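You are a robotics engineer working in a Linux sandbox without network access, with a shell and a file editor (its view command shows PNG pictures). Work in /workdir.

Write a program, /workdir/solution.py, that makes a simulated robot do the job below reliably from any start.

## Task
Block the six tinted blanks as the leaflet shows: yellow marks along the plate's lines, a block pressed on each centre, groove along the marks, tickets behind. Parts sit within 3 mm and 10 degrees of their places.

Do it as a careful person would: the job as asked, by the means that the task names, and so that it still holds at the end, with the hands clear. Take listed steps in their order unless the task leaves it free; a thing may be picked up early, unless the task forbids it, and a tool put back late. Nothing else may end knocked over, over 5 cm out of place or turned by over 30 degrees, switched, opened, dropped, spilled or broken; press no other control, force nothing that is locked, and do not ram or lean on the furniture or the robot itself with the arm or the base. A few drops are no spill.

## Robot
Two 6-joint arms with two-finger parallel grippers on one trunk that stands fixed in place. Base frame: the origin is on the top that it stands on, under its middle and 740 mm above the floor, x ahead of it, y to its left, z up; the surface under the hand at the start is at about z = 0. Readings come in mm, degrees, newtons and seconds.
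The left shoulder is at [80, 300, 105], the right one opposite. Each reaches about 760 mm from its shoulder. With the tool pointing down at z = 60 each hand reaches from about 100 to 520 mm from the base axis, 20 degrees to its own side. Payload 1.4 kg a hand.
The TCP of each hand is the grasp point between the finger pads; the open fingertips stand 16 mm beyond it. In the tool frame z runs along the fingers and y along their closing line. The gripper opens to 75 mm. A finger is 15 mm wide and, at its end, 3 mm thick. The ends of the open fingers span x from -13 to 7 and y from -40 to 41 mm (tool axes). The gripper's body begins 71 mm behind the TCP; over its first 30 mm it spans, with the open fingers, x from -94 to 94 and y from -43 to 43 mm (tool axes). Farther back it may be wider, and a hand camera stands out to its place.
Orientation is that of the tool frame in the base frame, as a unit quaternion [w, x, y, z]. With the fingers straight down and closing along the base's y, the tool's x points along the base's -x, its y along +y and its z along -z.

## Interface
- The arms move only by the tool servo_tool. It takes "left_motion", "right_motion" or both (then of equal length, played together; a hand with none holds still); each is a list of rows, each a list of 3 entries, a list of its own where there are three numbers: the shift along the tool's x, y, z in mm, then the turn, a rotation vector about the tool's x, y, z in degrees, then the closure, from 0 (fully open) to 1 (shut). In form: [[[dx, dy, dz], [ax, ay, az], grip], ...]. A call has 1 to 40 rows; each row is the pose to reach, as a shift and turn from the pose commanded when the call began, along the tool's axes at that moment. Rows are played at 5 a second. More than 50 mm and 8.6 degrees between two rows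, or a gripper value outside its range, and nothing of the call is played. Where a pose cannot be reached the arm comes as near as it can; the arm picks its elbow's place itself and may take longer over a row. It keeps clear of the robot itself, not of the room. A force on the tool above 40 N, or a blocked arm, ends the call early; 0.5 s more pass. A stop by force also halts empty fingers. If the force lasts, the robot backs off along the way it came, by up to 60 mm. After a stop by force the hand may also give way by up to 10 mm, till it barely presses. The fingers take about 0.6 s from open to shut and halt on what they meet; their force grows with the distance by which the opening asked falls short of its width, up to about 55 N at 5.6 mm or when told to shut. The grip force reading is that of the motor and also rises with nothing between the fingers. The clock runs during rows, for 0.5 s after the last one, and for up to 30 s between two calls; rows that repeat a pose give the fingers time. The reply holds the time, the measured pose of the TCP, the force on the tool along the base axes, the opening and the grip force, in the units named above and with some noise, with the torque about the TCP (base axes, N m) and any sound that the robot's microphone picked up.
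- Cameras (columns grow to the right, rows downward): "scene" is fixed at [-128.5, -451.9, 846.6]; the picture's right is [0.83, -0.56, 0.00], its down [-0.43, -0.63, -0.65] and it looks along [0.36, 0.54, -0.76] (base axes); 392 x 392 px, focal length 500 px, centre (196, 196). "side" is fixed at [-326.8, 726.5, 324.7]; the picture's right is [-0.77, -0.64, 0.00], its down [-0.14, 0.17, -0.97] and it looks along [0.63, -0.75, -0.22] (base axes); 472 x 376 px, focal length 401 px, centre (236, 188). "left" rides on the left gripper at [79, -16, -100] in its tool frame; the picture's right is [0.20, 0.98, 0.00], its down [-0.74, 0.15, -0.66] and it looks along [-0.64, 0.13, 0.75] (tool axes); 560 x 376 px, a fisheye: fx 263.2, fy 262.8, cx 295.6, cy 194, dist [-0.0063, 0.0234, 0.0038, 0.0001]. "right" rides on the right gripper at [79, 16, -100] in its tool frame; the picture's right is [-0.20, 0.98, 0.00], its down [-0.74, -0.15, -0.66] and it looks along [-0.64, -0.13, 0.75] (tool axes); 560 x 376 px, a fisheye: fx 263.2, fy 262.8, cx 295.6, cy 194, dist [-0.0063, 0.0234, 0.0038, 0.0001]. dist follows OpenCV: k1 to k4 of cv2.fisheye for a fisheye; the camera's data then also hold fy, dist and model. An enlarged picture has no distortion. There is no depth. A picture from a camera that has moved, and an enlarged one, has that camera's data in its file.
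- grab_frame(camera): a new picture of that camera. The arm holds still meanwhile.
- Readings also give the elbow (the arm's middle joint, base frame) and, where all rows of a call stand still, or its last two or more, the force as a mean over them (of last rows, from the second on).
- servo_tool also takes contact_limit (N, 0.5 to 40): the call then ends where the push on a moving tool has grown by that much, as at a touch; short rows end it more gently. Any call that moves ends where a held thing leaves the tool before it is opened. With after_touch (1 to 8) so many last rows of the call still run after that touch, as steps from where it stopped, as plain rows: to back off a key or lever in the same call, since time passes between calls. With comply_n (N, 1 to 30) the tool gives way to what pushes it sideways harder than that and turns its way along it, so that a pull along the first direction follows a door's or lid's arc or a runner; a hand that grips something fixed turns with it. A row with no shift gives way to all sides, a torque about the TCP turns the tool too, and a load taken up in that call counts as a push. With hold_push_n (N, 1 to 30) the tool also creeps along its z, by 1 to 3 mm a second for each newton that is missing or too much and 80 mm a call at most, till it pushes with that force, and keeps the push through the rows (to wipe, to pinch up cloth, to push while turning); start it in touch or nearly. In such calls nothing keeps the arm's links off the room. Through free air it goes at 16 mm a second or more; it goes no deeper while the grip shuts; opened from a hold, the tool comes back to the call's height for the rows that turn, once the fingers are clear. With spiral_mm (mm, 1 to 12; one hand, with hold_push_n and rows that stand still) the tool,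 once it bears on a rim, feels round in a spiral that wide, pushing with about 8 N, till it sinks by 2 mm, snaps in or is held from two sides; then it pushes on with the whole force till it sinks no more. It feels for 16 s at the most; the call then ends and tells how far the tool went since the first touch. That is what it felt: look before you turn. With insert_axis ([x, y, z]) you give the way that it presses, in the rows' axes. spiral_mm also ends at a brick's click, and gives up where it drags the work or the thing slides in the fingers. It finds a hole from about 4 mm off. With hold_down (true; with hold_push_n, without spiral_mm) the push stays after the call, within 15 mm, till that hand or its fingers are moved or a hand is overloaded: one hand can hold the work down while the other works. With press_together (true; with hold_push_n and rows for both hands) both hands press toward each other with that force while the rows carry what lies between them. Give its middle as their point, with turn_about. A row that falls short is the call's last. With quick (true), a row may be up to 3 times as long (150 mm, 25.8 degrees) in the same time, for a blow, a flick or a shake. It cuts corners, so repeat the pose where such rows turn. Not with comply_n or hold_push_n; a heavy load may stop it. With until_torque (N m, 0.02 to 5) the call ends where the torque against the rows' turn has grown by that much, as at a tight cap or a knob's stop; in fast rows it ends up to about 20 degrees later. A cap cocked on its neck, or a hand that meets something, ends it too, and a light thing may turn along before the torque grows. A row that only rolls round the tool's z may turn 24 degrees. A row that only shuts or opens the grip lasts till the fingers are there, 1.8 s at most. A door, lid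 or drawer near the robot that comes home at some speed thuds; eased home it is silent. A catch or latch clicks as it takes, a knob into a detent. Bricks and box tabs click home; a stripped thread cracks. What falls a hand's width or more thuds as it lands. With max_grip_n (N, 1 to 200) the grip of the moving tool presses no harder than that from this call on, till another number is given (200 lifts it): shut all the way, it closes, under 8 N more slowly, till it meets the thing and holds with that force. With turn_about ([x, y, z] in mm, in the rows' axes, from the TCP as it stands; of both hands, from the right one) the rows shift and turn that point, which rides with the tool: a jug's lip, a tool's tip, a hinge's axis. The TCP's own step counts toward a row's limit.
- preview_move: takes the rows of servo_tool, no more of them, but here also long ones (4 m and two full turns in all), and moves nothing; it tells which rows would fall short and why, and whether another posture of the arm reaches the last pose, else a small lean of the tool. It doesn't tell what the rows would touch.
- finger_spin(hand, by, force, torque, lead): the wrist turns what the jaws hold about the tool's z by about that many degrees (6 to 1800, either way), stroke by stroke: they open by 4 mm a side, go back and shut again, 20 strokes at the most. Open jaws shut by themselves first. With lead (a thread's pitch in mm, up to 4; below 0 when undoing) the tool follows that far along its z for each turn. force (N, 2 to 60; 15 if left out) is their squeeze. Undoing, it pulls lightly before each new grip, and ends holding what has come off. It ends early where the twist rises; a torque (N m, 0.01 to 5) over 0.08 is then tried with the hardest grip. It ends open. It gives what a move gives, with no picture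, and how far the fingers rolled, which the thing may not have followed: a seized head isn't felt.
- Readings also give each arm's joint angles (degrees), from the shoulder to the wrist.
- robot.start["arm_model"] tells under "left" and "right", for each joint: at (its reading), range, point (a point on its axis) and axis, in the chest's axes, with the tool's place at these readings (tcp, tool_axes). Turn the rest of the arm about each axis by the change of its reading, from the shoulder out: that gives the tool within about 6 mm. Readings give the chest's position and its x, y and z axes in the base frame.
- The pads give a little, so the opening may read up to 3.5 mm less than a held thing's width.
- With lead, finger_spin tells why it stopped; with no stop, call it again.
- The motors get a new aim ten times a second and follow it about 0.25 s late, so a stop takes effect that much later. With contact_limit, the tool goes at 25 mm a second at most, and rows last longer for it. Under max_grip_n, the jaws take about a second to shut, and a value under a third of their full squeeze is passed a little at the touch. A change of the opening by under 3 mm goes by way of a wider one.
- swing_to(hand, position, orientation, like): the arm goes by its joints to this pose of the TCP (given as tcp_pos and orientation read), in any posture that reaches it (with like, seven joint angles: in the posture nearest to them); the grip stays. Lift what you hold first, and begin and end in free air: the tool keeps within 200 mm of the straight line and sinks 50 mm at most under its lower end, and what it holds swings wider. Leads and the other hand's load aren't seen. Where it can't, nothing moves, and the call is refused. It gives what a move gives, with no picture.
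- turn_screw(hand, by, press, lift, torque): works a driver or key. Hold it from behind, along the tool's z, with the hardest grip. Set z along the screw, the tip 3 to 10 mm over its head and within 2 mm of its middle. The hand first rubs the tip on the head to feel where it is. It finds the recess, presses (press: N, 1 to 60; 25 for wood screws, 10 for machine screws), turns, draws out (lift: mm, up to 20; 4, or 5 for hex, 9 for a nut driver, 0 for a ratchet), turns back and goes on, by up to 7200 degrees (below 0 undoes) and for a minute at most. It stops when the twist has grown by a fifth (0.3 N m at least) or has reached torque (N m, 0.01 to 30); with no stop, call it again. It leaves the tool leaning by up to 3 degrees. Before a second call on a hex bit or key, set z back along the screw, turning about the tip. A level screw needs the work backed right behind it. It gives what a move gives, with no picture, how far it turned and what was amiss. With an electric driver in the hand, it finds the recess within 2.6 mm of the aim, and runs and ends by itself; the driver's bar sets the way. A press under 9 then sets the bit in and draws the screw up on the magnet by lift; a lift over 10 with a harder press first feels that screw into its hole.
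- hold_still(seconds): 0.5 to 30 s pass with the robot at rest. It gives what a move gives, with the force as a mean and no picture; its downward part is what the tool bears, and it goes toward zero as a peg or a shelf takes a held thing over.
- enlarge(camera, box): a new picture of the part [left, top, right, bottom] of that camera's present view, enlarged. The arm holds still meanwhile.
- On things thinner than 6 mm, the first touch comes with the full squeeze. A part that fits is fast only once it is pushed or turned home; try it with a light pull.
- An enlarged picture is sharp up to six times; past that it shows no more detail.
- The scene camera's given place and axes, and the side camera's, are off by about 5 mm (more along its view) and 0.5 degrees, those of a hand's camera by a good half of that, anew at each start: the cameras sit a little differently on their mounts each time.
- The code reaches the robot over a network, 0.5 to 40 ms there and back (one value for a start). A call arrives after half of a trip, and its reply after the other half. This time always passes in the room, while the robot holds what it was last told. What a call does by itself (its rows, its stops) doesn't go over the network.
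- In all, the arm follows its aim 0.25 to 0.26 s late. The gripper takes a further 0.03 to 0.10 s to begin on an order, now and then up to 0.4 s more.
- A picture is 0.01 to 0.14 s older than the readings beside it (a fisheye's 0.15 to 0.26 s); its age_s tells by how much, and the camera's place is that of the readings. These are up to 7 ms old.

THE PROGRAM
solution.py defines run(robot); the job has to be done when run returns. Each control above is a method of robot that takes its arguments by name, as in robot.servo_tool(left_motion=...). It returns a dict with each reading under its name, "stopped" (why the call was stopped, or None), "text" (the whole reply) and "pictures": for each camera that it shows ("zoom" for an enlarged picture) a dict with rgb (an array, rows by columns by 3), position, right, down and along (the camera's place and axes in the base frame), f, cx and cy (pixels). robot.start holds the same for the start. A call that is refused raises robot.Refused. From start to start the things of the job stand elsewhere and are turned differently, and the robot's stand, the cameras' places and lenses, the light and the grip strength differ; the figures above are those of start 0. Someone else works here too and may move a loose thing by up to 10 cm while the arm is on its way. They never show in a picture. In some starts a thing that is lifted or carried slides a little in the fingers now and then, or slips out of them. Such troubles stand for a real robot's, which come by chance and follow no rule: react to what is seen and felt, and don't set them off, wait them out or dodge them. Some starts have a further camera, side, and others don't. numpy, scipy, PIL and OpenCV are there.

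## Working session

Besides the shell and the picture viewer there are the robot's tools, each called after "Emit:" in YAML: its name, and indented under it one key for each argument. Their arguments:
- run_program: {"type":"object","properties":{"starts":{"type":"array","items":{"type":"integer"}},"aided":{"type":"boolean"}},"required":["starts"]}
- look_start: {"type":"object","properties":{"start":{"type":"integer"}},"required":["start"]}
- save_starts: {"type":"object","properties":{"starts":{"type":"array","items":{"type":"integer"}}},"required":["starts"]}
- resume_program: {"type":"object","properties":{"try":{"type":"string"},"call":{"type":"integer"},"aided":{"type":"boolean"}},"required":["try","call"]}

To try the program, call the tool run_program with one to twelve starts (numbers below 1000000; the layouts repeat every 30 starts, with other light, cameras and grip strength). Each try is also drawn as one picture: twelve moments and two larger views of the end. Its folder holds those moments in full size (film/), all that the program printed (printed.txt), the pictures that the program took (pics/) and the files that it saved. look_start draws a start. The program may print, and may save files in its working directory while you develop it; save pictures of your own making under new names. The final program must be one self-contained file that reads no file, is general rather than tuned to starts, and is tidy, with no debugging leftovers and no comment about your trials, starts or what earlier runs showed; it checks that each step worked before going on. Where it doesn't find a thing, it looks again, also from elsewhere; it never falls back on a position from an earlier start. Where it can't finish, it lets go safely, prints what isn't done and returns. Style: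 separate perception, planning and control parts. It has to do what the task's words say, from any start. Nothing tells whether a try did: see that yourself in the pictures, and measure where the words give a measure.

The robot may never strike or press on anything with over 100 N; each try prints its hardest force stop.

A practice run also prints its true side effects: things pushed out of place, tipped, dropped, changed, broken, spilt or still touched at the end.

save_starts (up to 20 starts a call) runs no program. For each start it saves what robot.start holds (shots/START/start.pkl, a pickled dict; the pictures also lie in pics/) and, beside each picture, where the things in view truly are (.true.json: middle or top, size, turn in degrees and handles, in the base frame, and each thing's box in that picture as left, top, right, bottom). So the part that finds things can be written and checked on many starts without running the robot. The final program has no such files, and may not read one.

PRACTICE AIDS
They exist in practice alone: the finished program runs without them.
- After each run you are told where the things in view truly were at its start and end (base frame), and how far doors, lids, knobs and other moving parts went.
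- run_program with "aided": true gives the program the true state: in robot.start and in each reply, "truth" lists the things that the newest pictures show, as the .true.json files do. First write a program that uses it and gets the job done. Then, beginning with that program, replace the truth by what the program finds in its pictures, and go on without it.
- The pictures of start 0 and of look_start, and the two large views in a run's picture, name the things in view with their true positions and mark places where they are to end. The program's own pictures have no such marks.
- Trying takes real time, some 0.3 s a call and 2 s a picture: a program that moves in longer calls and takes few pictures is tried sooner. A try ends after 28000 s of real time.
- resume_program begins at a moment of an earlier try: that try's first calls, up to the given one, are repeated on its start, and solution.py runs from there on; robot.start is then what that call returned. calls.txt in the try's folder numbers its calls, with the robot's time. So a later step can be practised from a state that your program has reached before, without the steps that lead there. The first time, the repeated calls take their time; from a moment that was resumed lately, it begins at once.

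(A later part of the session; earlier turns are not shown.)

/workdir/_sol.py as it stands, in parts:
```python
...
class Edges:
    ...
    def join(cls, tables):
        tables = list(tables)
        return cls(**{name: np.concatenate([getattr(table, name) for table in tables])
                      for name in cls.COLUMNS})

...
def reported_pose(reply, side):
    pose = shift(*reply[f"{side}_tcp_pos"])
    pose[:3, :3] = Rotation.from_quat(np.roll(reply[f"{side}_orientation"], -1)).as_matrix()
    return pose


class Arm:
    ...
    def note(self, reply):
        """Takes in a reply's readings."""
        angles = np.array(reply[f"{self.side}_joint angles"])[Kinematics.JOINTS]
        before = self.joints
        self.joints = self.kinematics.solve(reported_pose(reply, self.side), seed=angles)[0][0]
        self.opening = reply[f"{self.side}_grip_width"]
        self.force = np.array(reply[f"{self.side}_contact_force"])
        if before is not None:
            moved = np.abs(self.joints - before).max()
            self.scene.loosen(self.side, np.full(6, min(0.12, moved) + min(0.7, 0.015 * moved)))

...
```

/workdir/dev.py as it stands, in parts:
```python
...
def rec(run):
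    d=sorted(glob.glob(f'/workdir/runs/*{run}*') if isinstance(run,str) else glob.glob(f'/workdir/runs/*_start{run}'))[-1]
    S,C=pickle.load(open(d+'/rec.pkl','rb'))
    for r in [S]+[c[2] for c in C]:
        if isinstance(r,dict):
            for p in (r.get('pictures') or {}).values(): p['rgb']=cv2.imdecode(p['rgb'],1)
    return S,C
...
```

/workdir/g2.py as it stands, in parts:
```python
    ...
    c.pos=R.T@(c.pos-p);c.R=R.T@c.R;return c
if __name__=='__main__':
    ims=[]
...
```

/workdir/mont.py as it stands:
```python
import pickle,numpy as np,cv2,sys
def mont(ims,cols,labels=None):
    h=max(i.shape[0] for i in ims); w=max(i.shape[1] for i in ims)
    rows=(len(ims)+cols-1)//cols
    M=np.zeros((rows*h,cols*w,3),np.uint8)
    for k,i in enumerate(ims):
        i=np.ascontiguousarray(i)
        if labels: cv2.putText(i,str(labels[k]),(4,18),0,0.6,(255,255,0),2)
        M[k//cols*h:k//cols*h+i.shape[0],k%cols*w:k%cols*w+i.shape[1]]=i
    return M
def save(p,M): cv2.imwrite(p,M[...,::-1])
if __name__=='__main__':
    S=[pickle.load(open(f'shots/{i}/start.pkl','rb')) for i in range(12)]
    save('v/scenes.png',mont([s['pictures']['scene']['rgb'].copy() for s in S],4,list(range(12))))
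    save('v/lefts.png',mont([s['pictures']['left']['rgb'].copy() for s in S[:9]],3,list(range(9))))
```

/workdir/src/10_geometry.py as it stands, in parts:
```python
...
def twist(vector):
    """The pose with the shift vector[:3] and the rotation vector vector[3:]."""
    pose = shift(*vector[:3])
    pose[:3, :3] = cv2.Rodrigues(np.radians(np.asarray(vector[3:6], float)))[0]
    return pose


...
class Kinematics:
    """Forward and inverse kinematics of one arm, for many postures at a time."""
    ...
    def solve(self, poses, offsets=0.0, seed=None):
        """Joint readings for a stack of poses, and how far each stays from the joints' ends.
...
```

```bash
cd /workdir && cat runs/014_start2/log.txt | cut -c1-170
```

```text
cal left True [-4.0 -3.7 1.1 0.1 -0.0 0.1] 0.99
  id #8 blank None [194 -23 20] brown 0.98
  id #9 blank None [282 -26 20] green 0.62
  id #10 blank None [300 -222 0] NO 0.11
  id #11 blank None [376 -218 0] NO 0.30
  id #12 blank None [366 -30 20] grey 0.63
  id #13 block red [184 -32 25] NO 0.16
  id #14 block red [191 -5 25] NO 0.15
  id #15 block red [200 -35 25] NO 0.09
  id #16 block blue [177 -97 9] blue 0.31
  id #17 block blue [222 -98 9] blue 0.38
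  id #18 block blue [267 -101 9] blue 0.39
  id #21 blank None [302 -219 0] NO 0.19
  id #24 blank None [305 -218 0] NO 0.27
  id #25 blank None [379 -218 0] NO 0.28
  id #26 block red [187 -5 25] NO 0.14
  id #27 block red [198 -35 25] NO 0.08
  id #28 block red [210 -11 25] NO 0.14
  id #31 blank None [261 368 20] grey 0.96
  id #32 blank None [346 378 20] brown 0.63
  id #33 blank None [427 385 20] green 0.99
  id #34 block red [236 439 9] red 0.28
  id #35 block red [281 446 9] red 0.37
  id #36 block red [325 452 9] red 0.43
  id #37 block red [355 379 28] NO 0.13
  id #38 block red [445 588 0] NO 0.32
  id #39 ticket None [369 446 8] green 1.00
  id #40 ticket None [438 456 8] grey 1.00
  id #41 ticket None [473 460 8] brown 1.00
  id #44 blank None [505 474 0] NO 0.33
  id #45 block red [337 390 25] NO 0.13
  id #46 block red [361 369 25] NO 0.08
  id #47 block red [439 588 0] NO 0.39
  id #50 blank None [390 452 8] NO 0.94
  id #51 block red [324 374 25] NO 0.04
  id #52 block red [361 387 25] NO 0.05
  id #53 block red [374 391 8] NO 0.07
  id #54 block red [447 585 0] NO 0.38
PICK #54 green blank left lean 0 cost 0.8 [279 -24 20]
   #58 al 0.95/243 green blank 0.95/102 d[-1.2 0.1 0.6 -0.1 0.2 0.2] hand[-4.4 -3.8 27.0 -0.2 -0.1 0.3]
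   #62 al 0.94/224 green blank 0.86/102 d[0.1 -0.2 -0.3 -0.1 -0.2 0.0] hand[-0.3 1.5 1.5 0.3 -0.3 -0.0]
   #65 al 0.96/222 green blank 0.81/102 d[-0.3 -0.1 -0.4 -0.0 -0.3 -0.0] hand[-0.3 -0.4 1.2 0.3 0.2 -0.0]
  gripped w 53.8
   #70 al 0.92/206 green blank 0.92/90 d[-0.1 -0.0 -0.1 -0.1 -0.6 -0.0] miss[2.9 2.1 23.8 0.0 -0.9 0.0] F[-0 -0 2] w53.8
   #73 al 0.90/195 green blank 0.93/90 d[0.0 -0.1 0.1 -0.9 0.1 -0.0] miss[-0.1 1.5 8.7 -0.7 0.2 -0.1] F[-1 0 2] w53.8
   #76 al 0.91/193 green blank 0.91/89 d[0.0 0.0 -0.0 0.2 -0.2 0.0] miss[-1.7 1.9 6.9 0.4 0.2 -0.0] F[-2 2 -1] w53.8
   #79 al 0.91/188 green blank 0.91/90 d[-0.0 0.1 -0.1 0.4 -0.1 0.0] miss[-3.3 -0.9 9.4 0.1 0.3 0.0] F[-0 3 -2] w53.8
   #82 al 0.92/189 green blank 0.89/90 d[-0.0 -0.0 -0.0 0.1 0.1 -0.0] miss[-2.8 -1.6 8.9 0.1 0.5 0.1] F[1 -1 -0] w53.8
   #85 al 0.92/189 green blank 0.90/90 d[0.1 0.0 0.2 -0.3 0.0 -0.0] miss[-0.4 0.3 9.3 -0.0 0.2 -0.2] F[1 -1 -1] w53.8
   #88 al 0.92/183 green blank 0.87/84 d[-0.1 0.1 -0.3 0.6 -0.1 0.0] miss[-0.8 -0.0 1.7 0.5 0.2 0.0] F[-0 -0 1] w53.8
  release
   #92 al 0.82/245 green blank 0.93/94 d[0.3 0.1 0.6 -0.0 0.3 -0.2] at[-0.6 0.0 0.0 0.0 0.0 -0.1]
PICK #92 brown blank left lean 0 cost 0.8 [348 378 20]
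   #96 al 0.90/221 brown blank 0.83/102 d[-0.1 0.1 0.7 0.1 -0.3 0.1] hand[-3.0 1.5 24.4 -0.0 0.6 -0.1]
   #100 al 0.82/209 brown blank 0.75/102 d[0.1 0.3 0.0 0.2 -0.1 -0.0] hand[1.2 -0.7 1.8 0.3 0.1 -0.2]
   #103 al 0.81/207 brown blank 0.70/102 d[-0.8 -0.6 -0.2 0.2 0.0 0.0] hand[-0.1 0.1 -1.1 0.4 0.1 0.0]
  gripped w 53.6
   #108 al 0.87/239 brown blank 0.88/90 d[0.3 0.2 -0.1 1.3 0.1 -0.1] miss[1.8 -1.4 30.1 0.8 -0.3 -0.0] F[0 0 2] w53.6
   #111 al 0.86/197 brown blank 0.70/90 d[0.0 -0.4 -0.0 -2.6 -0.4 -0.1] miss[-0.1 -0.2 8.8 -2.6 -0.5 -0.2] F[1 0 2] w53.6
   #114 al 0.82/191 brown blank 0.75/85 d[0.4 0.4 -0.7 1.5 0.2 0.1] miss[-0.7 0.3 -0.7 0.8 0.4 0.0] F[-3 1 0] w53.6
  release
   #118 al 0.87/214 brown blank 0.85/97 d[-0.8 -0.2 0.5 0.2 -0.2 0.0] at[-1.4 0.0 0.0 0.0 0.0 0.1]
PICK #118 brown blank left lean 0 cost 0.8 [195 -18 20]
   #122 al 0.76/379 brown blank 0.79/102 d[0.7 -0.6 0.5 0.3 -0.3 -0.2] hand[-0.1 0.2 29.6 -0.3 -0.5 -0.1]
   #126 al 0.72/285 brown blank 0.76/102 d[0.5 0.1 -0.4 0.1 0.1 0.1] hand[-1.4 0.5 0.7 0.3 -0.0 0.4]
  gripped w 53.8
   #132 al 0.91/226 brown blank 0.90/90 d[-0.1 0.2 -0.1 1.4 0.1 -0.0] miss[1.6 0.9 28.7 1.4 0.6 0.3] F[-1 1 2] w53.8
   #135 al 0.92/185 brown blank 0.82/90 d[-0.2 -0.3 0.5 -1.3 -0.5 -0.1] miss[-1.2 -0.8 10.1 -1.1 -0.3 -0.3] F[1 1 1] w53.8
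   #138 al 0.93/182 brown blank 0.80/89 d[0.1 0.1 -0.0 0.1 -0.0 -0.0] miss[-2.6 2.1 7.0 0.3 0.2 -0.6] F[-2 -1 -1] w53.8
   #141 al 0.94/185 brown blank 0.82/88 d[-0.1 -0.1 0.1 -0.2 0.0 0.0] miss[-0.7 1.2 7.0 0.0 -0.2 -0.1] F[-0 0 -1] w53.8
   #144 al 0.92/184 brown blank 0.83/90 d[-0.1 -0.0 0.1 0.0 0.1 0.0] miss[-0.8 -0.1 8.3 -0.1 0.3 -0.1] F[-0 1 -2] w53.8
   #147 al 0.94/172 brown blank 0.78/81 d[0.5 0.4 -0.9 1.3 0.0 0.0] miss[0.4 0.3 -0.3 1.1 0.0 -0.0] F[-2 -1 5] w53.8
  release
   #151 al 0.93/201 brown blank 0.80/98 d[-0.5 -0.3 0.6 0.1 -0.2 0.1] at[-0.1 -0.1 0.0 0.0 0.0 0.1]
PICK #151 grey blank left lean 0 cost 0.8 [365 -28 20]
   #154 al 0.87/288 grey blank 0.76/102 d[-0.3 -1.1 0.5 -0.0 -0.2 0.5] hand[1.7 1.9 28.0 -0.1 -0.5 0.3]
   #158 al 0.81/238 grey blank 0.78/102 d[0.0 0.2 -0.4 -0.0 0.1 0.0] hand[-0.1 -1.9 3.0 0.2 -0.1 0.2]
   #161 al 0.78/227 grey blank 0.75/102 d[0.3 0.0 -0.4 -0.0 0.0 0.0] hand[-1.3 -0.7 -3.2 -0.0 -0.0 0.2]
   #164 al 0.79/229 grey blank 0.75/102 d[-0.2 0.1 -0.4 -0.0 0.0 -0.0] hand[-0.2 0.3 -3.2 -0.0 -0.1 0.0]
  gripped w 53.6
   #169 al 0.83/216 grey blank 0.87/90 d[0.1 -0.2 0.1 -1.3 -0.7 -0.1] miss[-0.5 2.5 28.7 -0.9 -0.1 0.3] F[-0 -0 1] w53.6
   #172 al 0.93/182 grey blank 0.82/90 d[0.0 0.3 -0.5 0.9 0.4 0.1] miss[-0.4 -0.9 7.6 0.8 0.4 0.0] F[1 -1 2] w53.6
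   #175 al 0.91/181 grey blank 0.87/82 d[0.3 0.3 -0.2 1.7 -0.3 -0.0] miss[0.1 1.5 -0.0 2.3 -0.5 -0.4] F[2 2 2] w53.6
  release
   #179 al 0.84/245 grey blank 0.91/94 d[-0.5 -0.5 0.8 0.2 -0.3 0.0] at[-0.4 1.1 0.0 0.0 0.0 -0.4]
PICK #179 grey blank left lean 0 cost 0.8 [264 367 20]
   #182 al 0.89/168 grey blank 0.91/102 d[-0.1 -0.3 0.9 0.1 -0.3 0.1] hand[-1.9 -1.2 26.1 -0.2 -0.0 0.4]
   #186 al 0.89/149 grey blank 0.88/102 d[0.2 0.1 0.7 0.2 -0.3 -0.1] hand[1.1 -0.5 -1.4 -0.3 0.3 -0.3]
   #189 al 0.85/148 grey blank 0.88/102 d[-0.1 -0.0 0.8 0.2 -0.4 0.0] hand[0.3 0.4 1.0 0.3 0.1 -0.0]
  gripped w 53.6
   #194 al 0.85/203 grey blank 0.92/90 d[0.1 0.3 -0.1 0.2 0.1 -0.0] miss[0.6 -1.5 27.9 0.1 -0.4 0.3] F[0 1 2] w53.6
   #197 al 0.76/153 grey blank 0.83/90 d[-0.0 -0.3 0.4 0.0 -0.0 -0.0] miss[-0.9 -1.0 8.4 -0.1 0.3 -0.2] F[-1 -1 2] w53.6
   #200 al 0.78/152 grey blank 0.89/88 d[0.1 0.1 -0.2 0.8 -0.0 -0.0] miss[-0.7 2.7 5.7 1.3 0.0 -0.0] F[2 -0 0] w53.6
   #203 al 0.75/151 grey blank 0.84/88 d[-0.0 0.0 0.1 0.5 -0.1 -0.0] miss[0.1 4.0 4.9 1.4 -0.2 0.1] F[3 -1 -1] w53.6
   #206 al 0.73/152 grey blank 0.91/90 d[-0.1 -0.0 0.1 -0.0 0.1 0.0] miss[-0.7 1.4 8.1 0.2 0.4 -0.1] F[2 1 0] w53.6
   #209 al 0.78/149 grey blank 0.86/90 d[-0.0 -0.1 -0.0 -0.8 0.2 0.0] miss[-0.3 1.0 8.0 -0.7 0.3 0.0] F[1 -0 0] w53.6
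   #212 al 0.74/152 grey blank 0.81/90 d[-0.0 -0.0 0.0 -0.1 0.0 0.0] miss[-0.3 1.0 8.1 0.2 0.2 0.0] F[-3 -0 -0] w53.6
   #215 al 0.74/142 grey blank 0.86/84 d[0.4 0.2 -0.4 1.0 -0.7 -0.1] miss[0.2 0.3 -0.7 1.0 -0.5 -0.1] F[1 -0 3] w53.6
  release
   #219 al 0.85/208 grey blank 0.90/98 d[-0.8 -0.7 0.6 0.1 -0.2 0.2] at[-0.5 -0.5 0.0 0.0 0.0 0.1]
PICK #219 green blank left lean 0 cost 0.8 [433 391 20]
   #222 al 0.67/215 green blank 0.87/102 d[0.7 -0.2 -0.1 0.2 -0.2 0.9] hand[-0.0 0.2 30.2 0.6 -0.3 1.0]
   #226 al 0.67/167 green blank 0.81/102 d[0.6 -0.7 0.0 0.1 0.1 -0.0] hand[1.6 -0.7 -0.3 -0.0 0.3 -0.1]
  gripped w 53.6
   #231 al 0.89/233 green blank 0.93/90 d[0.3 0.3 0.2 -0.1 -0.8 0.7] miss[-1.0 -3.2 31.4 -1.0 -1.5 0.5] F[-1 -1 1] w53.6
   #234 al 0.87/211 green blank 0.86/90 d[0.0 0.0 0.1 0.1 0.1 -0.1] miss[-2.1 1.3 9.1 0.5 0.3 0.4] F[1 -1 1] w53.6
   #237 al 0.88/208 green blank 0.81/90 d[-0.1 0.1 0.2 0.1 -0.1 0.0] miss[0.9 0.1 8.1 0.2 -0.2 -0.1] F[1 -0 0] w53.6
   #240 al 0.90/207 green blank 0.82/90 d[-0.0 0.0 0.0 0.0 0.0 -0.0] miss[0.6 -0.8 7.5 0.1 0.1 -0.0] F[1 -1 -0] w53.6
   #243 al 0.90/192 green blank 0.87/84 d[0.0 -0.1 -0.1 0.0 0.1 -0.1] miss[0.0 -1.4 0.6 -0.0 0.3 -0.0] F[-1 -0 1] w53.6
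  release
   #247 al 0.87/229 green blank 0.91/95 d[-0.2 0.7 0.4 -0.3 -0.1 -0.9] at[-0.2 -0.7 0.0 0.0 0.0 -1.0]
PICK #247 red block left lean 0 cost 0.8 [239 442 9]
   #251 al 0.92/180 red block 0.81/57 d[-0.1 0.2 0.1 -0.1 0.0 -1.1] hand[-0.6 -2.5 21.7 -0.0 -0.5 -0.6]
   #255 al 0.86/153 red block 0.75/56 d[0.1 0.4 0.1 -0.1 0.0 -0.2] hand[0.7 1.0 -0.6 0.4 0.1 -0.2]
  gripped w 13.6
   #260 al 0.83/270 red block 0.88/26 d[-0.2 -0.0 0.3 -0.1 -0.1 0.0] miss[0.1 -0.6 28.4 -0.5 -0.4 0.0] F[1 0 2] w13.6
   #260 al 0.83/270 grey blank 0.89/65 d[0.4 -0.5 0.3 -0.1 -0.0 0.5] at[0.0 0.0 -8.0 0.0 0.0 -0.0]
   #263 al 0.90/223 red block 0.88/26 d[0.1 -0.0 0.2 -0.3 -0.0 0.0] miss[0.4 1.2 3.2 -0.2 0.2 0.4] F[-0 -0 2] w13.6
   #263 al 0.90/223 grey blank 0.96/51 d[0.2 0.4 0.6 -0.0 0.1 -0.1] at[0.0 -0.0 -8.0 0.0 0.0 0.0]
   #266 al 0.91/214 red block 0.88/26 d[0.1 0.0 0.1 -0.1 0.0 0.0] miss[0.4 0.8 0.7 0.1 0.1 -0.1] F[-0 -1 4] w13.6
   #266 al 0.91/214 grey blank 0.96/49 d[0.0 0.0 0.5 -0.0 0.1 -0.0] at[0.0 0.0 -8.0 0.0 0.0 0.0]
  #267 play {'hold_push_n': 15} None [2 -1 17]
   #269 al 0.91/212 red block 0.88/26 d[0.1 -0.0 0.0 0.0 0.1 -0.0] miss[1.1 0.3 0.4 -0.0 0.0 -0.2] F[2 -1 17] w13.6
   #269 al 0.91/212 grey blank 0.94/51 d[0.7 -0.4 0.3 -0.0 0.1 0.0] at[-0.0 0.0 -8.0 0.0 0.0 0.0]
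  release
   #273 al 0.88/211 red block 0.79/57 d[0.2 1.2 0.0 -0.1 -0.0 -2.7] at[0.5 1.9 0.0 0.0 0.0 -2.8]
PICK #273 red block left lean 0 cost 0.8 [284 448 9]
   #276 al 0.88/189 red block 0.79/57 d[-0.6 -0.4 0.0 -0.1 -0.0 -2.2] hand[0.7 1.9 25.1 0.9 -0.3 -2.2]
   #280 al 0.91/175 red block 0.71/56 d[0.6 0.8 0.1 -0.0 0.0 1.8] hand[0.4 -2.2 -0.1 0.0 -0.2 1.8]
   #283 al 0.89/175 red block 0.77/56 d[0.0 0.2 0.1 -0.1 0.0 0.2] hand[-0.3 -2.5 -1.4 0.2 -0.2 0.1]
   #286 al 0.89/175 red block 0.73/55 d[-0.0 -0.0 0.1 -0.1 0.0 0.0] hand[0.5 -2.1 -1.3 0.1 -0.3 0.6]
  gripped w 13.6
   #291 al 0.83/311 red block 0.86/28 d[-0.4 -0.0 0.2 -0.1 -0.2 0.0] miss[-2.5 -0.9 30.3 -0.7 0.4 -0.1] F[0 0 2] w13.6
   #291 al 0.83/311 brown blank 0.93/74 d[0.4 -0.0 0.5 -0.1 0.1 0.1] at[0.0 0.0 -8.0 0.0 0.0 0.0]
   #294 al 0.81/228 red block 0.89/28 d[-0.1 -0.1 -0.1 -0.0 -0.1 0.1] miss[2.2 1.5 3.7 -0.1 -0.1 0.6] F[-0 0 1] w13.6
   #294 al 0.81/228 brown blank 0.86/50 d[0.0 -0.1 0.4 -0.1 0.1 0.5] at[0.0 0.0 -8.0 0.0 0.0 0.0]
   #297 al 0.82/226 red block 0.89/28 d[-0.1 -0.1 -0.0 -0.1 -0.1 0.0] miss[1.3 0.2 2.6 0.1 -0.3 0.1] F[-2 1 -1] w13.6
   #297 al 0.82/226 brown blank 0.84/51 d[-0.1 -0.4 -0.2 -0.1 -0.1 0.5] at[0.0 0.0 -8.0 0.0 0.0 -0.0]
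   #300 al 0.83/235 red block 0.89/28 d[-0.1 -0.0 -0.1 -0.1 -0.1 0.0] miss[-0.5 -1.1 3.3 0.0 -0.2 -0.1] F[-1 0 -0] w13.6
   #300 al 0.83/235 brown blank 0.87/55 d[-0.1 0.1 -0.3 -0.1 -0.1 0.1] at[0.0 0.0 -8.0 0.0 0.0 -0.0]
   #303 al 0.83/243 red block 0.86/28 d[0.1 0.1 -0.1 0.1 0.1 0.0] miss[-1.6 -0.3 3.0 0.4 0.2 -0.1] F[0 -0 -0] w13.6
   #303 al 0.83/243 brown blank 0.89/56 d[0.2 0.5 0.5 -0.0 0.1 -0.7] at[-0.0 0.0 -8.0 0.0 0.0 0.0]
   #306 al 0.80/225 red block 0.89/28 d[-0.1 -0.1 -0.0 -0.1 -0.1 0.0] miss[-0.2 0.1 1.7 0.4 -0.1 -0.2] F[2 -0 -0] w13.6
   #306 al 0.80/225 brown blank 0.88/52 d[0.0 -0.0 0.5 -0.0 0.1 0.1] at[-0.0 0.0 -8.0 0.0 0.0 0.0]
   #309 al 0.81/228 red block 0.86/28 d[-0.0 -0.0 -0.0 -0.1 -0.1 0.0] miss[-0.0 0.5 2.7 0.2 -0.2 -0.0] F[2 -2 0] w13.6
   #309 al 0.81/228 brown blank 0.87/54 d[-0.2 -0.1 0.4 -0.1 0.1 0.0] at[0.0 -0.0 -8.0 0.0 0.0 0.0]
   #312 al 0.80/231 red block 0.86/28 d[-0.0 -0.1 -0.0 -0.1 -0.1 0.0] miss[-0.3 -0.1 2.5 -0.1 -0.2 0.0] F[1 -0 1] w13.6
   #312 al 0.80/231 brown blank 0.85/55 d[-0.0 -0.3 -0.1 -0.1 -0.1 0.4] at[0.0 0.0 -8.0 0.0 0.0 -0.0]
  #313 play {'hold_push_n': 15} None [3 -3 14]
   #315 al 0.82/220 red block 0.93/28 d[-0.1 -0.1 -0.1 -0.2 -0.1 0.1] miss[-0.2 -0.8 -0.2 -1.6 -0.1 -0.3] F[3 -3 14] w13.6
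   #315 al 0.82/220 brown blank 0.85/53 d[0.7 0.1 0.5 -0.1 0.1 -0.3] at[0.0 0.0 -8.0 0.0 0.0 0.0]
  release
   #319 al 0.81/216 red block 0.83/48 d[0.2 1.1 -0.0 0.0 0.0 -1.2] at[-0.7 0.2 0.0 0.0 0.0 -1.2]
PICK #319 red block left lean 0 cost 0.8 [328 454 9]
   #322 al 0.85/253 red block 0.75/57 d[-0.5 0.2 -0.1 -0.1 -0.0 -1.5] hand[-1.3 -5.5 20.3 1.7 -0.8 -1.4]
   #326 al 0.82/224 red block 0.73/56 d[0.4 0.4 0.1 -0.1 0.0 1.5] hand[2.3 -0.6 -0.5 0.2 0.2 1.7]
   #329 al 0.79/218 red block 0.73/55 d[0.4 -0.0 0.1 -0.1 0.0 -0.1] hand[-1.2 0.0 -3.0 0.2 0.2 0.1]
   #332 al 0.82/221 red block 0.75/55 d[-0.1 0.1 0.1 -0.1 0.0 0.3] hand[-0.7 0.3 -1.1 -0.1 0.2 0.2]
  gripped w 13.6
   #337 al 0.82/310 red block 0.85/27 d[0.2 -0.1 0.3 -0.8 -0.1 -0.0] miss[-2.2 -1.4 29.1 -0.6 0.3 0.2] F[2 -2 2] w13.6
   #337 al 0.82/310 green blank 0.86/70 d[-0.7 -0.8 0.3 -0.1 -0.0 0.6] at[0.0 0.0 -8.0 0.0 0.0 -0.0]
   #340 al 0.79/276 red block 0.92/26 d[-0.2 -0.0 0.4 -0.3 -0.1 0.1] miss[0.2 1.1 3.7 -0.2 -0.3 -0.2] F[-0 0 2] w13.6
   #340 al 0.79/276 green blank 0.94/52 d[0.6 0.8 0.5 -0.0 0.1 0.1] at[0.0 0.0 -8.0 0.0 0.0 0.0]
   #343 al 0.79/279 red block 0.92/26 d[0.1 0.0 0.1 -0.1 0.1 -0.0] miss[2.4 -2.5 1.0 -0.3 -0.2 0.4] F[-1 -1 1] w13.6
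   #343 al 0.79/279 green blank 0.94/47 d[0.1 -0.0 0.4 0.0 0.1 -0.1] at[0.0 -0.0 -8.0 0.0 0.0 -0.0]
  #344 play {'hold_push_n': 15} None [1 -2 14]
   #346 al 0.75/281 red block 0.92/26 d[0.1 0.0 0.1 -0.0 0.1 -0.0] miss[2.5 -2.6 0.6 -1.1 0.4 0.7] F[1 -2 14] w13.6
   #346 al 0.75/281 green blank 0.93/46 d[0.2 -0.1 0.3 0.0 0.1 0.3] at[0.0 0.0 -8.0 0.0 0.0 0.0]
  release
   #350 al 0.78/284 red block 0.84/49 d[0.3 0.6 0.1 -0.0 0.0 -3.3] at[2.7 -1.9 0.0 0.0 0.0 -2.9]
PICK #350 blue block left lean 0 cost 0.8 [176 -94 9]
   #353 al 0.81/236 blue block 0.82/57 d[-1.0 -1.0 0.0 -0.0 -0.0 -2.3] hand[-2.1 1.8 25.5 0.9 0.4 -2.3]
   #357 al 0.83/202 blue block 0.71/56 d[-0.1 0.0 -0.0 0.0 -0.0 0.3] hand[1.7 -0.0 2.3 -0.1 -0.1 -0.1]
   #360 al 0.80/197 blue block 0.73/55 d[0.3 0.3 0.0 -0.1 -0.0 2.1] hand[1.5 1.0 -1.3 -0.1 0.2 2.0]
  gripped w 13.6
   #366 al 0.86/288 blue block 0.85/27 d[-0.0 0.1 -0.2 0.2 0.0 -0.1] miss[0.0 -3.5 29.7 -0.1 0.3 -0.1] F[1 -0 2] w13.6
   #366 al 0.86/288 grey blank 0.95/80 d[0.5 0.5 0.5 -0.0 0.1 -0.0] at[0.0 0.0 -8.0 0.0 0.0 -0.0]
   #369 al 0.92/221 blue block 0.88/26 d[-0.2 -0.0 0.1 -0.0 -0.1 -0.0] miss[1.8 2.9 4.5 0.4 -0.4 0.5] F[0 0 1] w13.6
   #369 al 0.92/221 grey blank 0.94/52 d[-0.0 0.0 0.5 0.0 0.1 0.2] at[0.0 0.0 -8.0 0.0 0.0 0.0]
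   #372 al 0.93/219 blue block 0.92/26 d[0.0 -0.1 0.1 -0.2 -0.1 0.0] miss[0.7 -0.3 4.6 -0.5 -0.1 0.2] F[-3 0 -2] w13.6
   #372 al 0.93/219 grey blank 0.95/55 d[0.1 0.0 0.6 -0.0 0.1 -0.0] at[0.0 0.0 -8.0 0.0 0.0 0.0]
   #375 al 0.92/211 blue block 0.92/26 d[0.0 0.0 -0.1 -0.2 -0.1 0.0] miss[0.1 -1.6 1.7 -0.9 -0.1 0.2] F[-0 0 1] w13.6
   #375 al 0.92/211 grey blank 0.92/52 d[-0.0 -0.0 0.5 -0.0 0.1 0.0] at[0.0 0.0 -8.0 0.0 0.0 -0.0]
  #376 play {'hold_push_n': 15} None [2 0 15]
   #378 al 0.96/182 blue block 0.92/26 d[-0.0 -0.1 -0.0 -0.1 -0.1 0.0] miss[0.4 -1.9 -0.5 -2.0 -0.6 -0.2] F[2 0 15] w13.6
   #378 al 0.96/182 grey blank 0.92/50 d[0.3 -0.5 0.3 -0.0 0.0 -0.2] at[0.0 0.0 -8.0 0.0 0.0 0.0]
  release
   #382 al 0.95/233 blue block 0.80/56 d[1.1 0.4 -0.0 -0.0 0.0 -2.7] at[1.2 -1.0 0.0 0.0 0.0 -2.7]
PICK #382 blue block left lean 0 cost 0.8 [221 -96 9]
   #386 al 0.67/175 blue block 0.98/56 d[-0.8 -0.2 -0.0 0.0 -0.1 2.3] hand[-1.9 -3.7 33.5 -1.0 -1.2 2.3]
   #390 al 0.61/151 blue block 0.67/54 d[-0.4 0.5 0.1 -0.0 -0.0 0.1] hand[-1.1 0.5 -0.6 -0.2 -0.3 0.5]
  gripped w 13.6
   #396 al 0.90/297 blue block 0.89/27 d[0.2 -0.3 -0.1 -0.2 0.1 -0.2] miss[2.0 2.2 23.5 -0.5 -0.6 -0.3] F[0 0 1] w13.6
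   #396 al 0.90/297 brown blank 0.95/85 d[-0.1 0.3 0.4 -0.1 -0.1 -0.1] at[0.0 0.0 -8.0 -0.0 -0.0 -180.0]
   #399 al 0.87/262 blue block 0.85/27 d[-0.1 0.1 0.4 1.0 -0.3 -0.2] miss[-1.1 -1.7 3.4 0.4 -0.1 -0.3] F[3 -0 1] w13.6
   #399 al 0.87/262 brown blank 0.93/54 d[-0.3 0.1 0.6 -0.1 -0.1 -0.8] at[0.0 0.0 -8.0 -0.0 -0.0 -180.0]
   #402 al 0.88/268 blue block 0.82/28 d[0.0 0.0 0.2 0.5 -0.1 -0.2] miss[0.6 -0.3 5.3 0.9 -0.1 -0.6] F[-3 0 -3] w13.6
   #402 al 0.88/268 brown blank 0.89/55 d[0.1 -0.1 0.6 -0.1 -0.1 0.1] at[0.0 0.0 -8.0 -0.0 -0.0 -180.0]
   #405 al 0.87/260 blue block 0.79/28 d[0.1 -0.1 0.1 0.1 -0.0 -0.0] miss[0.2 0.3 0.4 0.4 0.2 -0.5] F[-4 1 0] w13.6
   #405 al 0.87/260 brown blank 0.89/54 d[0.1 -0.1 0.6 -0.1 -0.1 -0.0] at[0.0 0.0 -8.0 -0.0 -0.0 -180.0]
  #406 play {'hold_push_n': 15} None [4 -0 14]
   #408 al 0.87/256 blue block 0.79/28 d[0.0 -0.1 0.1 0.0 -0.1 0.0] miss[0.6 0.1 0.0 1.0 -0.2 -0.4] F[4 -0 14] w13.6
   #408 al 0.87/256 brown blank 0.87/54 d[-0.4 0.2 0.5 -0.1 -0.1 -0.1] at[0.0 0.0 -8.0 -0.0 -0.0 -180.0]
  release
   #412 al 0.85/254 blue block 0.55/49 d[-0.5 -0.8 -0.0 0.0 -0.0 -3.1] at[0.2 0.3 0.0 0.0 0.0 -0.3]
```

```bash
cd /workdir && cat > q1.py <<'E'
from dev import *
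S,C=rec(2)
ims=[]
for i in (265,268,272,407,411,250):
    p=C[i][2]['pictures']['zoom']; print(i,C[i][0],p['rgb'].shape)
    ims.append(cv2.resize(p['rgb'],(400,400),interpolation=cv2.INTER_AREA))
from PIL import Image
Image.fromarray(np.vstack([np.hstack(ims[:3]),np.hstack(ims[3:])])).save('v/a.png')
E
python3 q1.py; ls runs/014_start2 runs/014_start2/film; cat runs/014_start2/printed.txt | head -5; sed -n 264,272p runs/014_start2/calls.txt | cut -c1-250
```

```text
265 enlarge (560, 560, 3)
268 enlarge (560, 560, 3)
272 enlarge (560, 560, 3)
407 enlarge (560, 560, 3)
411 enlarge (560, 560, 3)
250 enlarge (560, 560, 3)
runs/014_start2:
calls.txt
film
film.png
log.txt
pics
printed.txt
rec.pkl
solution.py

runs/014_start2/film:
00_0s.png
01_21s.png
02_38s.png
03_64s.png
04_88s.png
05_110s.png
06_141s.png
07_166s.png
08_206s.png
09_263s.png
10_318s.png
11_378s.png
Traceback (most recent call last):
  File "solution.py", line 1575, in run
    try: _run(rec)
         ~~~~^^^^^
  File "solution.py", line 1515, in run
264 237.3 s servo_tool
265 237.3 s grab_frame
266 237.6 s enlarge
267 240.3 s servo_tool
268 240.3 s grab_frame
269 240.5 s enlarge
270 241.8 s servo_tool
271 243.0 s servo_tool
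272 243.0 s grab_frame
```

View /workdir/v/a.png

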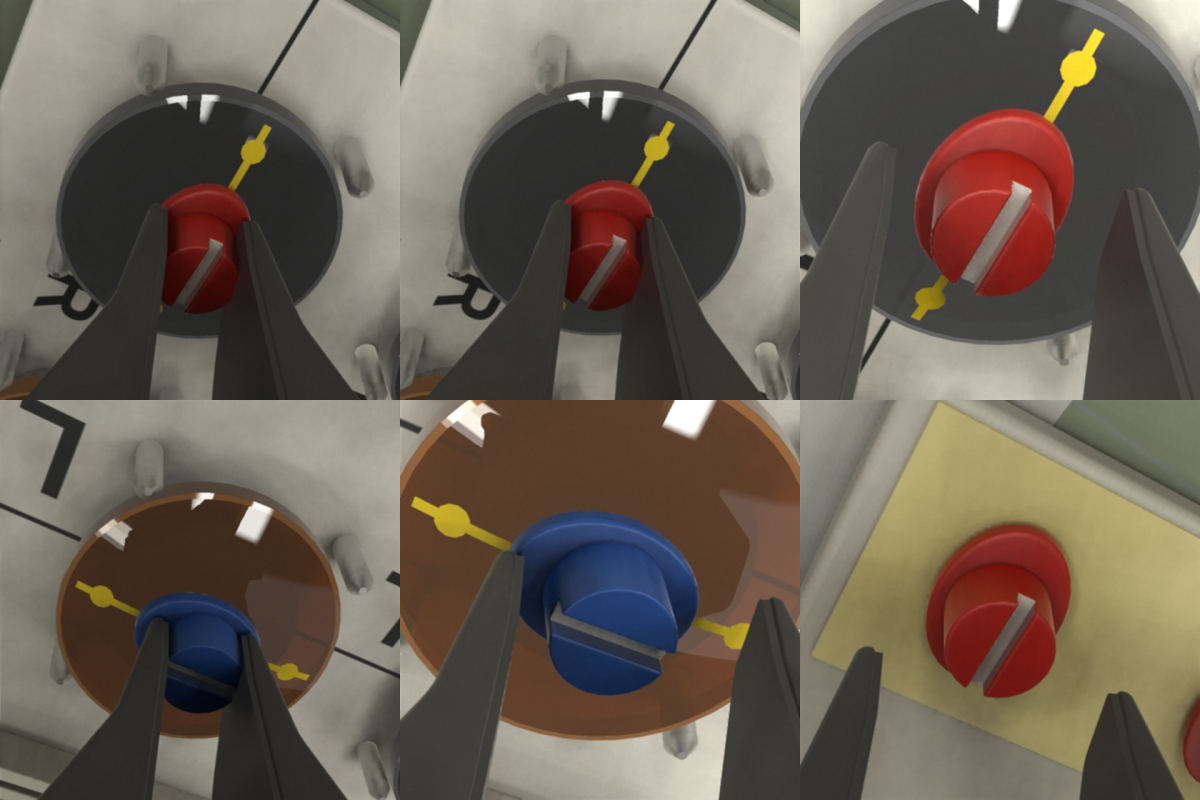

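```bash
cd /workdir && cat > j2.py <<'E'
from dev import *
def table(run,side='left'):
    S,C=rec(run)
    K=Kinematics(S,side)
    def meas(r): return K.solve(reported_pose(r,side),seed=np.array(r[side+'_joint angles'])[K.JOINTS])[0][0]
    q=meas(S); cmd=reported_pose(S,side); a=q.copy(); out=[]
    for i,(n,k,r) in enumerate(C):
        if n!='servo_tool' or side+'_motion' not in k: continue
        rows=k[side+'_motion']
        P=[cmd@twist(np.r_[x[0],x[1]]) for x in rows]
        A=[a]
        for p in P: A.append(K.solve(p,seed=A[-1])[0][0])
        q1=meas(r)
        out.append(dict(i=i+1,A=np.array(A),q0=q,q1=q1,opt={a:b for a,b in k.items() if 'motion' not in a},F=r[side+'_contact_force'],txt=r['text'],cmd=P[-1],P=reported_pose(r,side)))
        cmd=P[-1];a=A[-1];q=q1
    return out,K
if __name__=='__main__':
    T,K=table(2)
    f=lambda v:' '.join(f'{x:6.2f}' for x in v)
    for t in T:
        if 54<t['i']<150 or 260<t['i']<300: print(t['i'],len(t['A'])-1,'| dA',f(t['A'][-1]-t['A'][0]),'| dq',f(t['q1']-t['q0']),'| e',f(t['A'][-1]-t['q1']),'P' if 'hold_push_n' in t['opt'] else '')
    print([t['txt'] for t in T if 'hold_push_n' in t['opt']][0])
E
python3 j2.py
```

```text
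55 22 | dA  81.92  39.38 -44.27   5.41  -0.18 -17.95 | dq  82.01  37.57 -42.34   4.20  -0.47 -16.75 | e   0.10   1.22  -1.62   1.25   0.13  -0.61 
56 4 | dA   0.05  -0.44  12.04 -11.76  -0.00   0.05 | dq  -0.08   0.32  11.30 -10.84   0.05  -0.19 | e   0.23   0.46  -0.88   0.33   0.08  -0.37 
59 2 | dA  -1.43   0.08   1.73  -1.67  -1.17  -0.57 | dq  -1.26   0.13   1.01  -1.29  -0.77  -0.60 | e   0.06   0.41  -0.16  -0.05  -0.32  -0.35 
60 3 | dA   0.62   0.60   4.01  -4.31   1.00   0.03 | dq   0.32  -0.05   4.63  -4.76   0.19  -0.08 | e   0.36   1.06  -0.78   0.40   0.49  -0.23 
63 2 | dA   0.13   0.43  -1.49   1.20   0.20   0.92 | dq   0.23   0.89  -1.37   1.07   0.24   0.31 | e   0.26   0.60  -0.89   0.53   0.44   0.37 
66 3 | dA   0.00   0.00   0.00   0.00   0.00   0.00 | dq   0.00  -0.06   0.08  -0.16  -0.06  -0.09 | e   0.26   0.66  -0.97   0.69   0.50   0.46 
67 4 | dA  -0.01  -1.31  -5.48   6.19   0.00  -0.01 | dq   0.02  -0.27  -6.38   6.48   0.19   0.02 | e   0.23  -0.38  -0.07   0.40   0.31   0.43 
68 13 | dA -16.29 -19.02  31.79 -11.41   0.06 -33.17 | dq -16.14 -20.06  31.24 -10.38   0.20 -32.48 | e   0.08   0.66   0.49  -0.63   0.17  -0.26 
71 3 | dA  -0.21   0.98   2.00  -3.60  -1.65  -0.24 | dq  -0.07   0.89   2.18  -3.60  -1.05  -0.23 | e  -0.07   0.74   0.31  -0.63  -0.43  -0.27 
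74 2 | dA  -0.23   0.74  -1.99   1.98  -0.66  -0.21 | dq  -0.12   0.78  -0.65   0.60  -0.77  -0.08 | e  -0.17   0.70  -1.03   0.75  -0.32  -0.40 
77 2 | dA  -0.10  -1.22  -0.21   0.06   0.96  -0.03 | dq   0.05  -0.11  -0.64   0.15   0.55   0.09 | e  -0.32  -0.40  -0.59   0.66   0.09  -0.52 
80 2 | dA  -0.05  -0.38   1.18  -1.31   0.38  -0.03 | dq  -0.19  -0.02   0.18  -0.38  -0.00  -0.10 | e  -0.19  -0.77   0.41  -0.27   0.48  -0.44 
83 2 | dA   0.06  -0.14   0.36   0.93   0.24  -0.02 | dq  -0.05  -0.25   0.35   0.36   0.14  -0.23 | e  -0.08  -0.67   0.42   0.30   0.58  -0.23 
86 4 | dA  -0.03   1.91   1.13  -2.71  -0.07   0.87 | dq   0.02   0.61   1.04  -1.76  -0.01   0.18 | e  -0.12   0.63   0.52  -0.64   0.52   0.46 
89 3 | dA   0.00   0.00   0.00   0.00   0.00   0.00 | dq  -0.00  -0.02   0.05  -0.03   0.00  -0.00 | e  -0.12   0.66   0.46  -0.61   0.51   0.46 
90 3 | dA  -0.01  -2.67  -4.75   6.38   0.00  -0.01 | dq  -0.02  -0.88  -4.19   5.53   0.02   0.05 | e  -0.11  -1.14  -0.10   0.25   0.50   0.40 
93 22 | dA -44.58  -5.50  -1.85   7.11   0.32  69.76 | dq -44.51  -5.77  -2.36   7.88   0.66  69.56 | e  -0.19  -0.87   0.41  -0.53   0.16   0.59 
94 12 | dA -18.61   1.26  10.63 -10.87   0.26  29.44 | dq -18.72  -0.03  10.69 -10.81   0.02  29.69 | e  -0.08   0.43   0.35  -0.59   0.41   0.34 
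97 2 | dA   1.29   0.42   0.63  -1.46   0.48   0.59 | dq   0.81   0.38   0.49  -1.29   0.33   0.57 | e   0.40   0.46   0.49  -0.76   0.56   0.36 
98 3 | dA  -0.11   1.36   2.83  -4.36  -0.00   0.02 | dq   0.09   1.41   2.72  -4.25   0.03   0.19 | e   0.20   0.41   0.60  -0.86   0.52   0.20 
101 2 | dA  -0.05   0.12   0.27  -0.23   0.11  -0.99 | dq  -0.14  -0.15   0.71  -0.68  -0.07  -0.46 | e   0.29   0.69   0.16  -0.42   0.71  -0.33 
104 3 | dA   0.00   0.00   0.00   0.00   0.00   0.00 | dq   0.22   0.14  -0.09   0.08   0.08  -0.19 | e   0.06   0.54   0.24  -0.50   0.63  -0.14 
105 4 | dA  -0.00  -3.00  -4.13   6.08   0.00  -0.00 | dq   0.01  -1.64  -3.10   4.66   0.14   0.01 | e   0.05  -0.81  -0.79   0.92   0.49  -0.16 
106 17 | dA  32.50   5.21  -5.85   1.39   0.15  50.51 | dq  32.31   4.07  -7.69   3.43   0.28  50.03 | e   0.23   0.32   1.05  -1.12   0.37   0.32 
109 4 | dA   0.30   0.32   4.63  -5.78  -0.09   0.33 | dq   0.35   0.31   4.73  -5.82  -0.08   0.29 | e   0.18   0.34   0.95  -1.08   0.35   0.36 
112 4 | dA  -1.01   2.86  -2.31   2.13  -2.00  -1.16 | dq  -0.61   2.23  -0.91   0.46  -1.05  -0.26 | e  -0.23   0.97  -0.46   0.59  -0.60  -0.55 
115 3 | dA   0.00   0.00   0.00   0.00   0.00   0.00 | dq  -0.10   0.02  -0.01   0.03  -0.25  -0.03 | e  -0.13   0.95  -0.44   0.55  -0.34  -0.52 
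116 3 | dA   0.00  -2.57  -3.81   5.38  -0.00   0.00 | dq  -0.15  -0.42  -3.81   5.33   0.03  -0.51 | e   0.03  -1.20  -0.45   0.60  -0.38  -0.00 
119 22 | dA  49.19   4.08 -15.99  11.91   2.23 -49.25 | dq  48.80   2.56 -16.41  12.54   1.61 -48.94 | e   0.42   0.32  -0.02  -0.02   0.24  -0.31 
120 5 | dA   2.50   1.54   9.25 -10.99   0.06  -2.64 | dq   2.71   1.47   8.19 -10.02  -0.09  -2.57 | e   0.21   0.39   1.04  -1.00   0.40  -0.38 
123 2 | dA  -0.84   0.68   1.58  -2.16  -1.57  -0.32 | dq  -0.42   0.40   1.87  -2.23  -0.66  -0.31 | e  -0.22   0.67   0.75  -0.94  -0.51  -0.39 
124 3 | dA   0.61   1.18   2.57  -3.91   0.09  -0.01 | dq   0.28   0.99   2.96  -4.15  -0.13  -0.18 | e   0.11   0.86   0.36  -0.70  -0.29  -0.23 
127 3 | dA   0.00   0.00   0.00   0.00   0.00   0.00 | dq   0.01   0.04   0.03  -0.07  -0.00   0.01 | e   0.10   0.81   0.33  -0.62  -0.29  -0.23 
128 4 | dA  -0.01  -2.41  -4.68   6.24   0.00  -0.01 | dq  -0.01  -0.63  -3.60   4.81  -0.03  -0.25 | e   0.10  -0.97  -0.74   0.81  -0.26   0.01 
129 22 | dA -45.58 -23.93  18.27   5.12  -0.04  53.75 | dq -45.16 -24.34  17.07   6.73  -0.05  53.49 | e  -0.31  -0.56   0.45  -0.79  -0.26   0.28 
130 5 | dA  -2.29   1.71   9.67 -10.40   0.00   2.88 | dq  -2.84   0.74   9.51 -10.29  -0.15   2.59 | e   0.23   0.41   0.60  -0.89  -0.10   0.56 
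133 4 | dA   1.51   0.59   4.03  -5.83   1.63   0.57 | dq   1.12   0.84   3.69  -5.59   0.87   0.34 | e   0.61   0.15   0.94  -1.14   0.66   0.79 
136 2 | dA  -0.94   1.05  -1.31   1.70  -1.63  -1.27 | dq  -0.26   0.87  -0.17   0.42  -0.82  -0.29 | e  -0.07   0.33  -0.20   0.14  -0.15  -0.19 
139 2 | dA  -0.32  -1.10  -0.13   0.06   1.00   0.94 | dq  -0.13  -0.03  -0.05   0.06   0.51   0.36 | e  -0.25  -0.74  -0.28   0.14   0.34   0.40 
142 2 | dA  -0.24  -0.03  -0.24   0.16  -0.99  -0.86 | dq  -0.36  -0.05  -0.17   0.00  -0.51  -0.36 | e  -0.13  -0.72  -0.34   0.30  -0.14  -0.11 
145 4 | dA   0.00   1.97   2.31  -3.20   0.94   0.07 | dq  -0.03   0.65   1.23  -1.94   0.36  -0.03 | e  -0.09   0.60   0.73  -0.96   0.45  -0.01 
148 3 | dA   0.00   0.00   0.00   0.00   0.00   0.00 | dq   0.06   0.01   0.00   0.03   0.15   0.06 | e  -0.15   0.59   0.73  -0.99   0.30  -0.07 
149 3 | dA  -0.01  -3.14  -4.84   6.99   0.00  -0.01 | dq   0.03  -2.02  -3.16   5.09  -0.06   0.04 | e  -0.20  -0.53  -0.94   0.91   0.36  -0.12 
261 3 | dA  -1.03   1.76   3.81  -5.16  -1.45   0.02 | dq  -1.05   1.63   4.02  -5.24  -0.94   0.01 | e  -0.25   0.70   0.11  -0.31  -0.38  -0.16 
264 2 | dA   0.18   0.55   0.21  -0.54   0.81  -1.16 | dq   0.09   0.49   0.12  -0.27   0.14  -0.65 | e  -0.16   0.77   0.19  -0.58   0.28  -0.66 
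267 10 | dA   0.00   0.00   0.00   0.00   0.00   0.00 | dq   0.03   0.08   0.14  -0.31   0.21  -0.06 | e  -0.18   0.68   0.05  -0.27   0.07  -0.61 P
270 3 | dA   0.00   0.00   0.00   0.00   0.00   0.00 | dq   0.12   0.35   0.68  -1.55   0.66   0.05 | e  -0.30   0.33  -0.62   1.28  -0.59  -0.66 
271 3 | dA  -0.14  -2.38  -5.38   6.98  -0.00  -0.13 | dq  -0.08  -1.09  -1.41   3.36  -0.27  -0.17 | e  -0.37  -0.97  -4.60   4.90  -0.32  -0.62 
274 15 | dA -38.12  -2.13   4.75  -2.22  -0.15 -30.36 | dq -38.43  -2.38   2.32  -0.34  -0.33 -30.82 | e  -0.06  -0.71  -2.17   3.02  -0.14  -0.16 
277 2 | dA   1.05  -2.10   2.56  -2.36   0.05  -1.77 | dq   0.84  -1.13   2.66  -2.43   0.06  -1.46 | e   0.15  -1.68  -2.27   3.08  -0.15  -0.47 
278 3 | dA  -0.53   2.29   3.22  -4.49  -0.00  -0.29 | dq  -0.17   1.40   3.14  -4.59  -0.09  -0.27 | e  -0.20  -0.78  -2.20   3.19  -0.06  -0.49 
281 2 | dA  -0.22   0.44  -1.26  -0.05  -0.00   2.40 | dq   0.02   0.34  -0.12  -0.12   0.00   2.02 | e  -0.43  -0.68  -3.34   3.25  -0.07  -0.11 
284 2 | dA  -0.25   0.04  -0.18   1.06  -0.02  -1.14 | dq  -0.19   0.09  -0.12   0.05   0.01  -0.60 | e  -0.49  -0.73  -3.39   4.26  -0.10  -0.65 
287 3 | dA   0.00   0.00   0.00   0.00   0.00   0.00 | dq   0.03  -0.02   0.00  -0.08   0.06   0.03 | e  -0.52  -0.71  -3.39   4.34  -0.16  -0.68 
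288 4 | dA  -0.10  -2.54  -4.18   5.81  -0.01  -0.08 | dq  -0.19  -2.06  -3.60   5.45  -0.12  -0.03 | e  -0.42  -1.19  -3.97   4.70  -0.05  -0.73 
289 16 | dA  53.75   9.39 -13.97   4.90   0.52  46.50 | dq  53.66   8.30 -15.22   6.22  -0.07  45.92 | e  -0.33  -0.11  -2.71   3.38   0.54  -0.15 
292 5 | dA  -1.02   1.31   4.63  -5.13  -0.03  -0.17 | dq  -0.85   1.21   4.92  -5.43   0.09   0.12 | e  -0.50  -0.01  -3.00   3.67   0.42  -0.44 
295 2 | dA   0.32   0.64  -1.65   1.26  -0.11   0.04 | dq  -0.01   0.75  -0.64   0.36  -0.05  -0.02 | e  -0.17  -0.12  -4.01   4.57   0.37  -0.37 
298 2 | dA  -0.00  -0.04  -0.24   0.12  -1.25   0.66 | dq   0.20   0.43  -0.71   0.19  -0.25   0.36 | e  -0.37  -0.58  -3.54   4.50  -0.64  -0.07 
time: 240.3
left_tcp_pos: [307.6, 269.7, 46.0]
left_orientation: [-0.01, 0.58, 0.814, -0.034]
left_contact_force: [1.9, -0.7, 16.6]
left_mean force: [1.04, -1.26, 14.14]
left_torque: [-0.1, 0.06, -0.02]
left_grip_width: 13.6
left_gripper_force: 49.9
left_joint angles: [13.5, 5.0, 0.0, 117.5, 60.0, 86.9, -57.5]
left_elbow: [102.0, 290.1, 368.0]
right_tcp_pos: [213.6, -408.0, 147.0]
right_orientation: [-0.002, 0.293, 0.956, -0.002]
right_contact_force: [-0.1, 0.0, -0.4]
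right_mean force: [0.09, -0.19, 0.03]
right_torque: [0.01, 0.02, 0.0]
right_grip_width: 75.0
right_gripper_force: 0.0
right_joint angles: [-34.7, -8.5, 0.0, 107.5, 81.1, 90.3, -0.5]
right_elbow: [43.9, -288.8, 366.0]
left joints allow a turn about the tool's z of: [60.0, -190.0]
chest position: [0.0, 0.1, 105.1]
chest axes: [[1.0, 0.0, 0.0002], [0.0, 1.0, 0.0001], [-0.0002, -0.0001, 1.0]]
```

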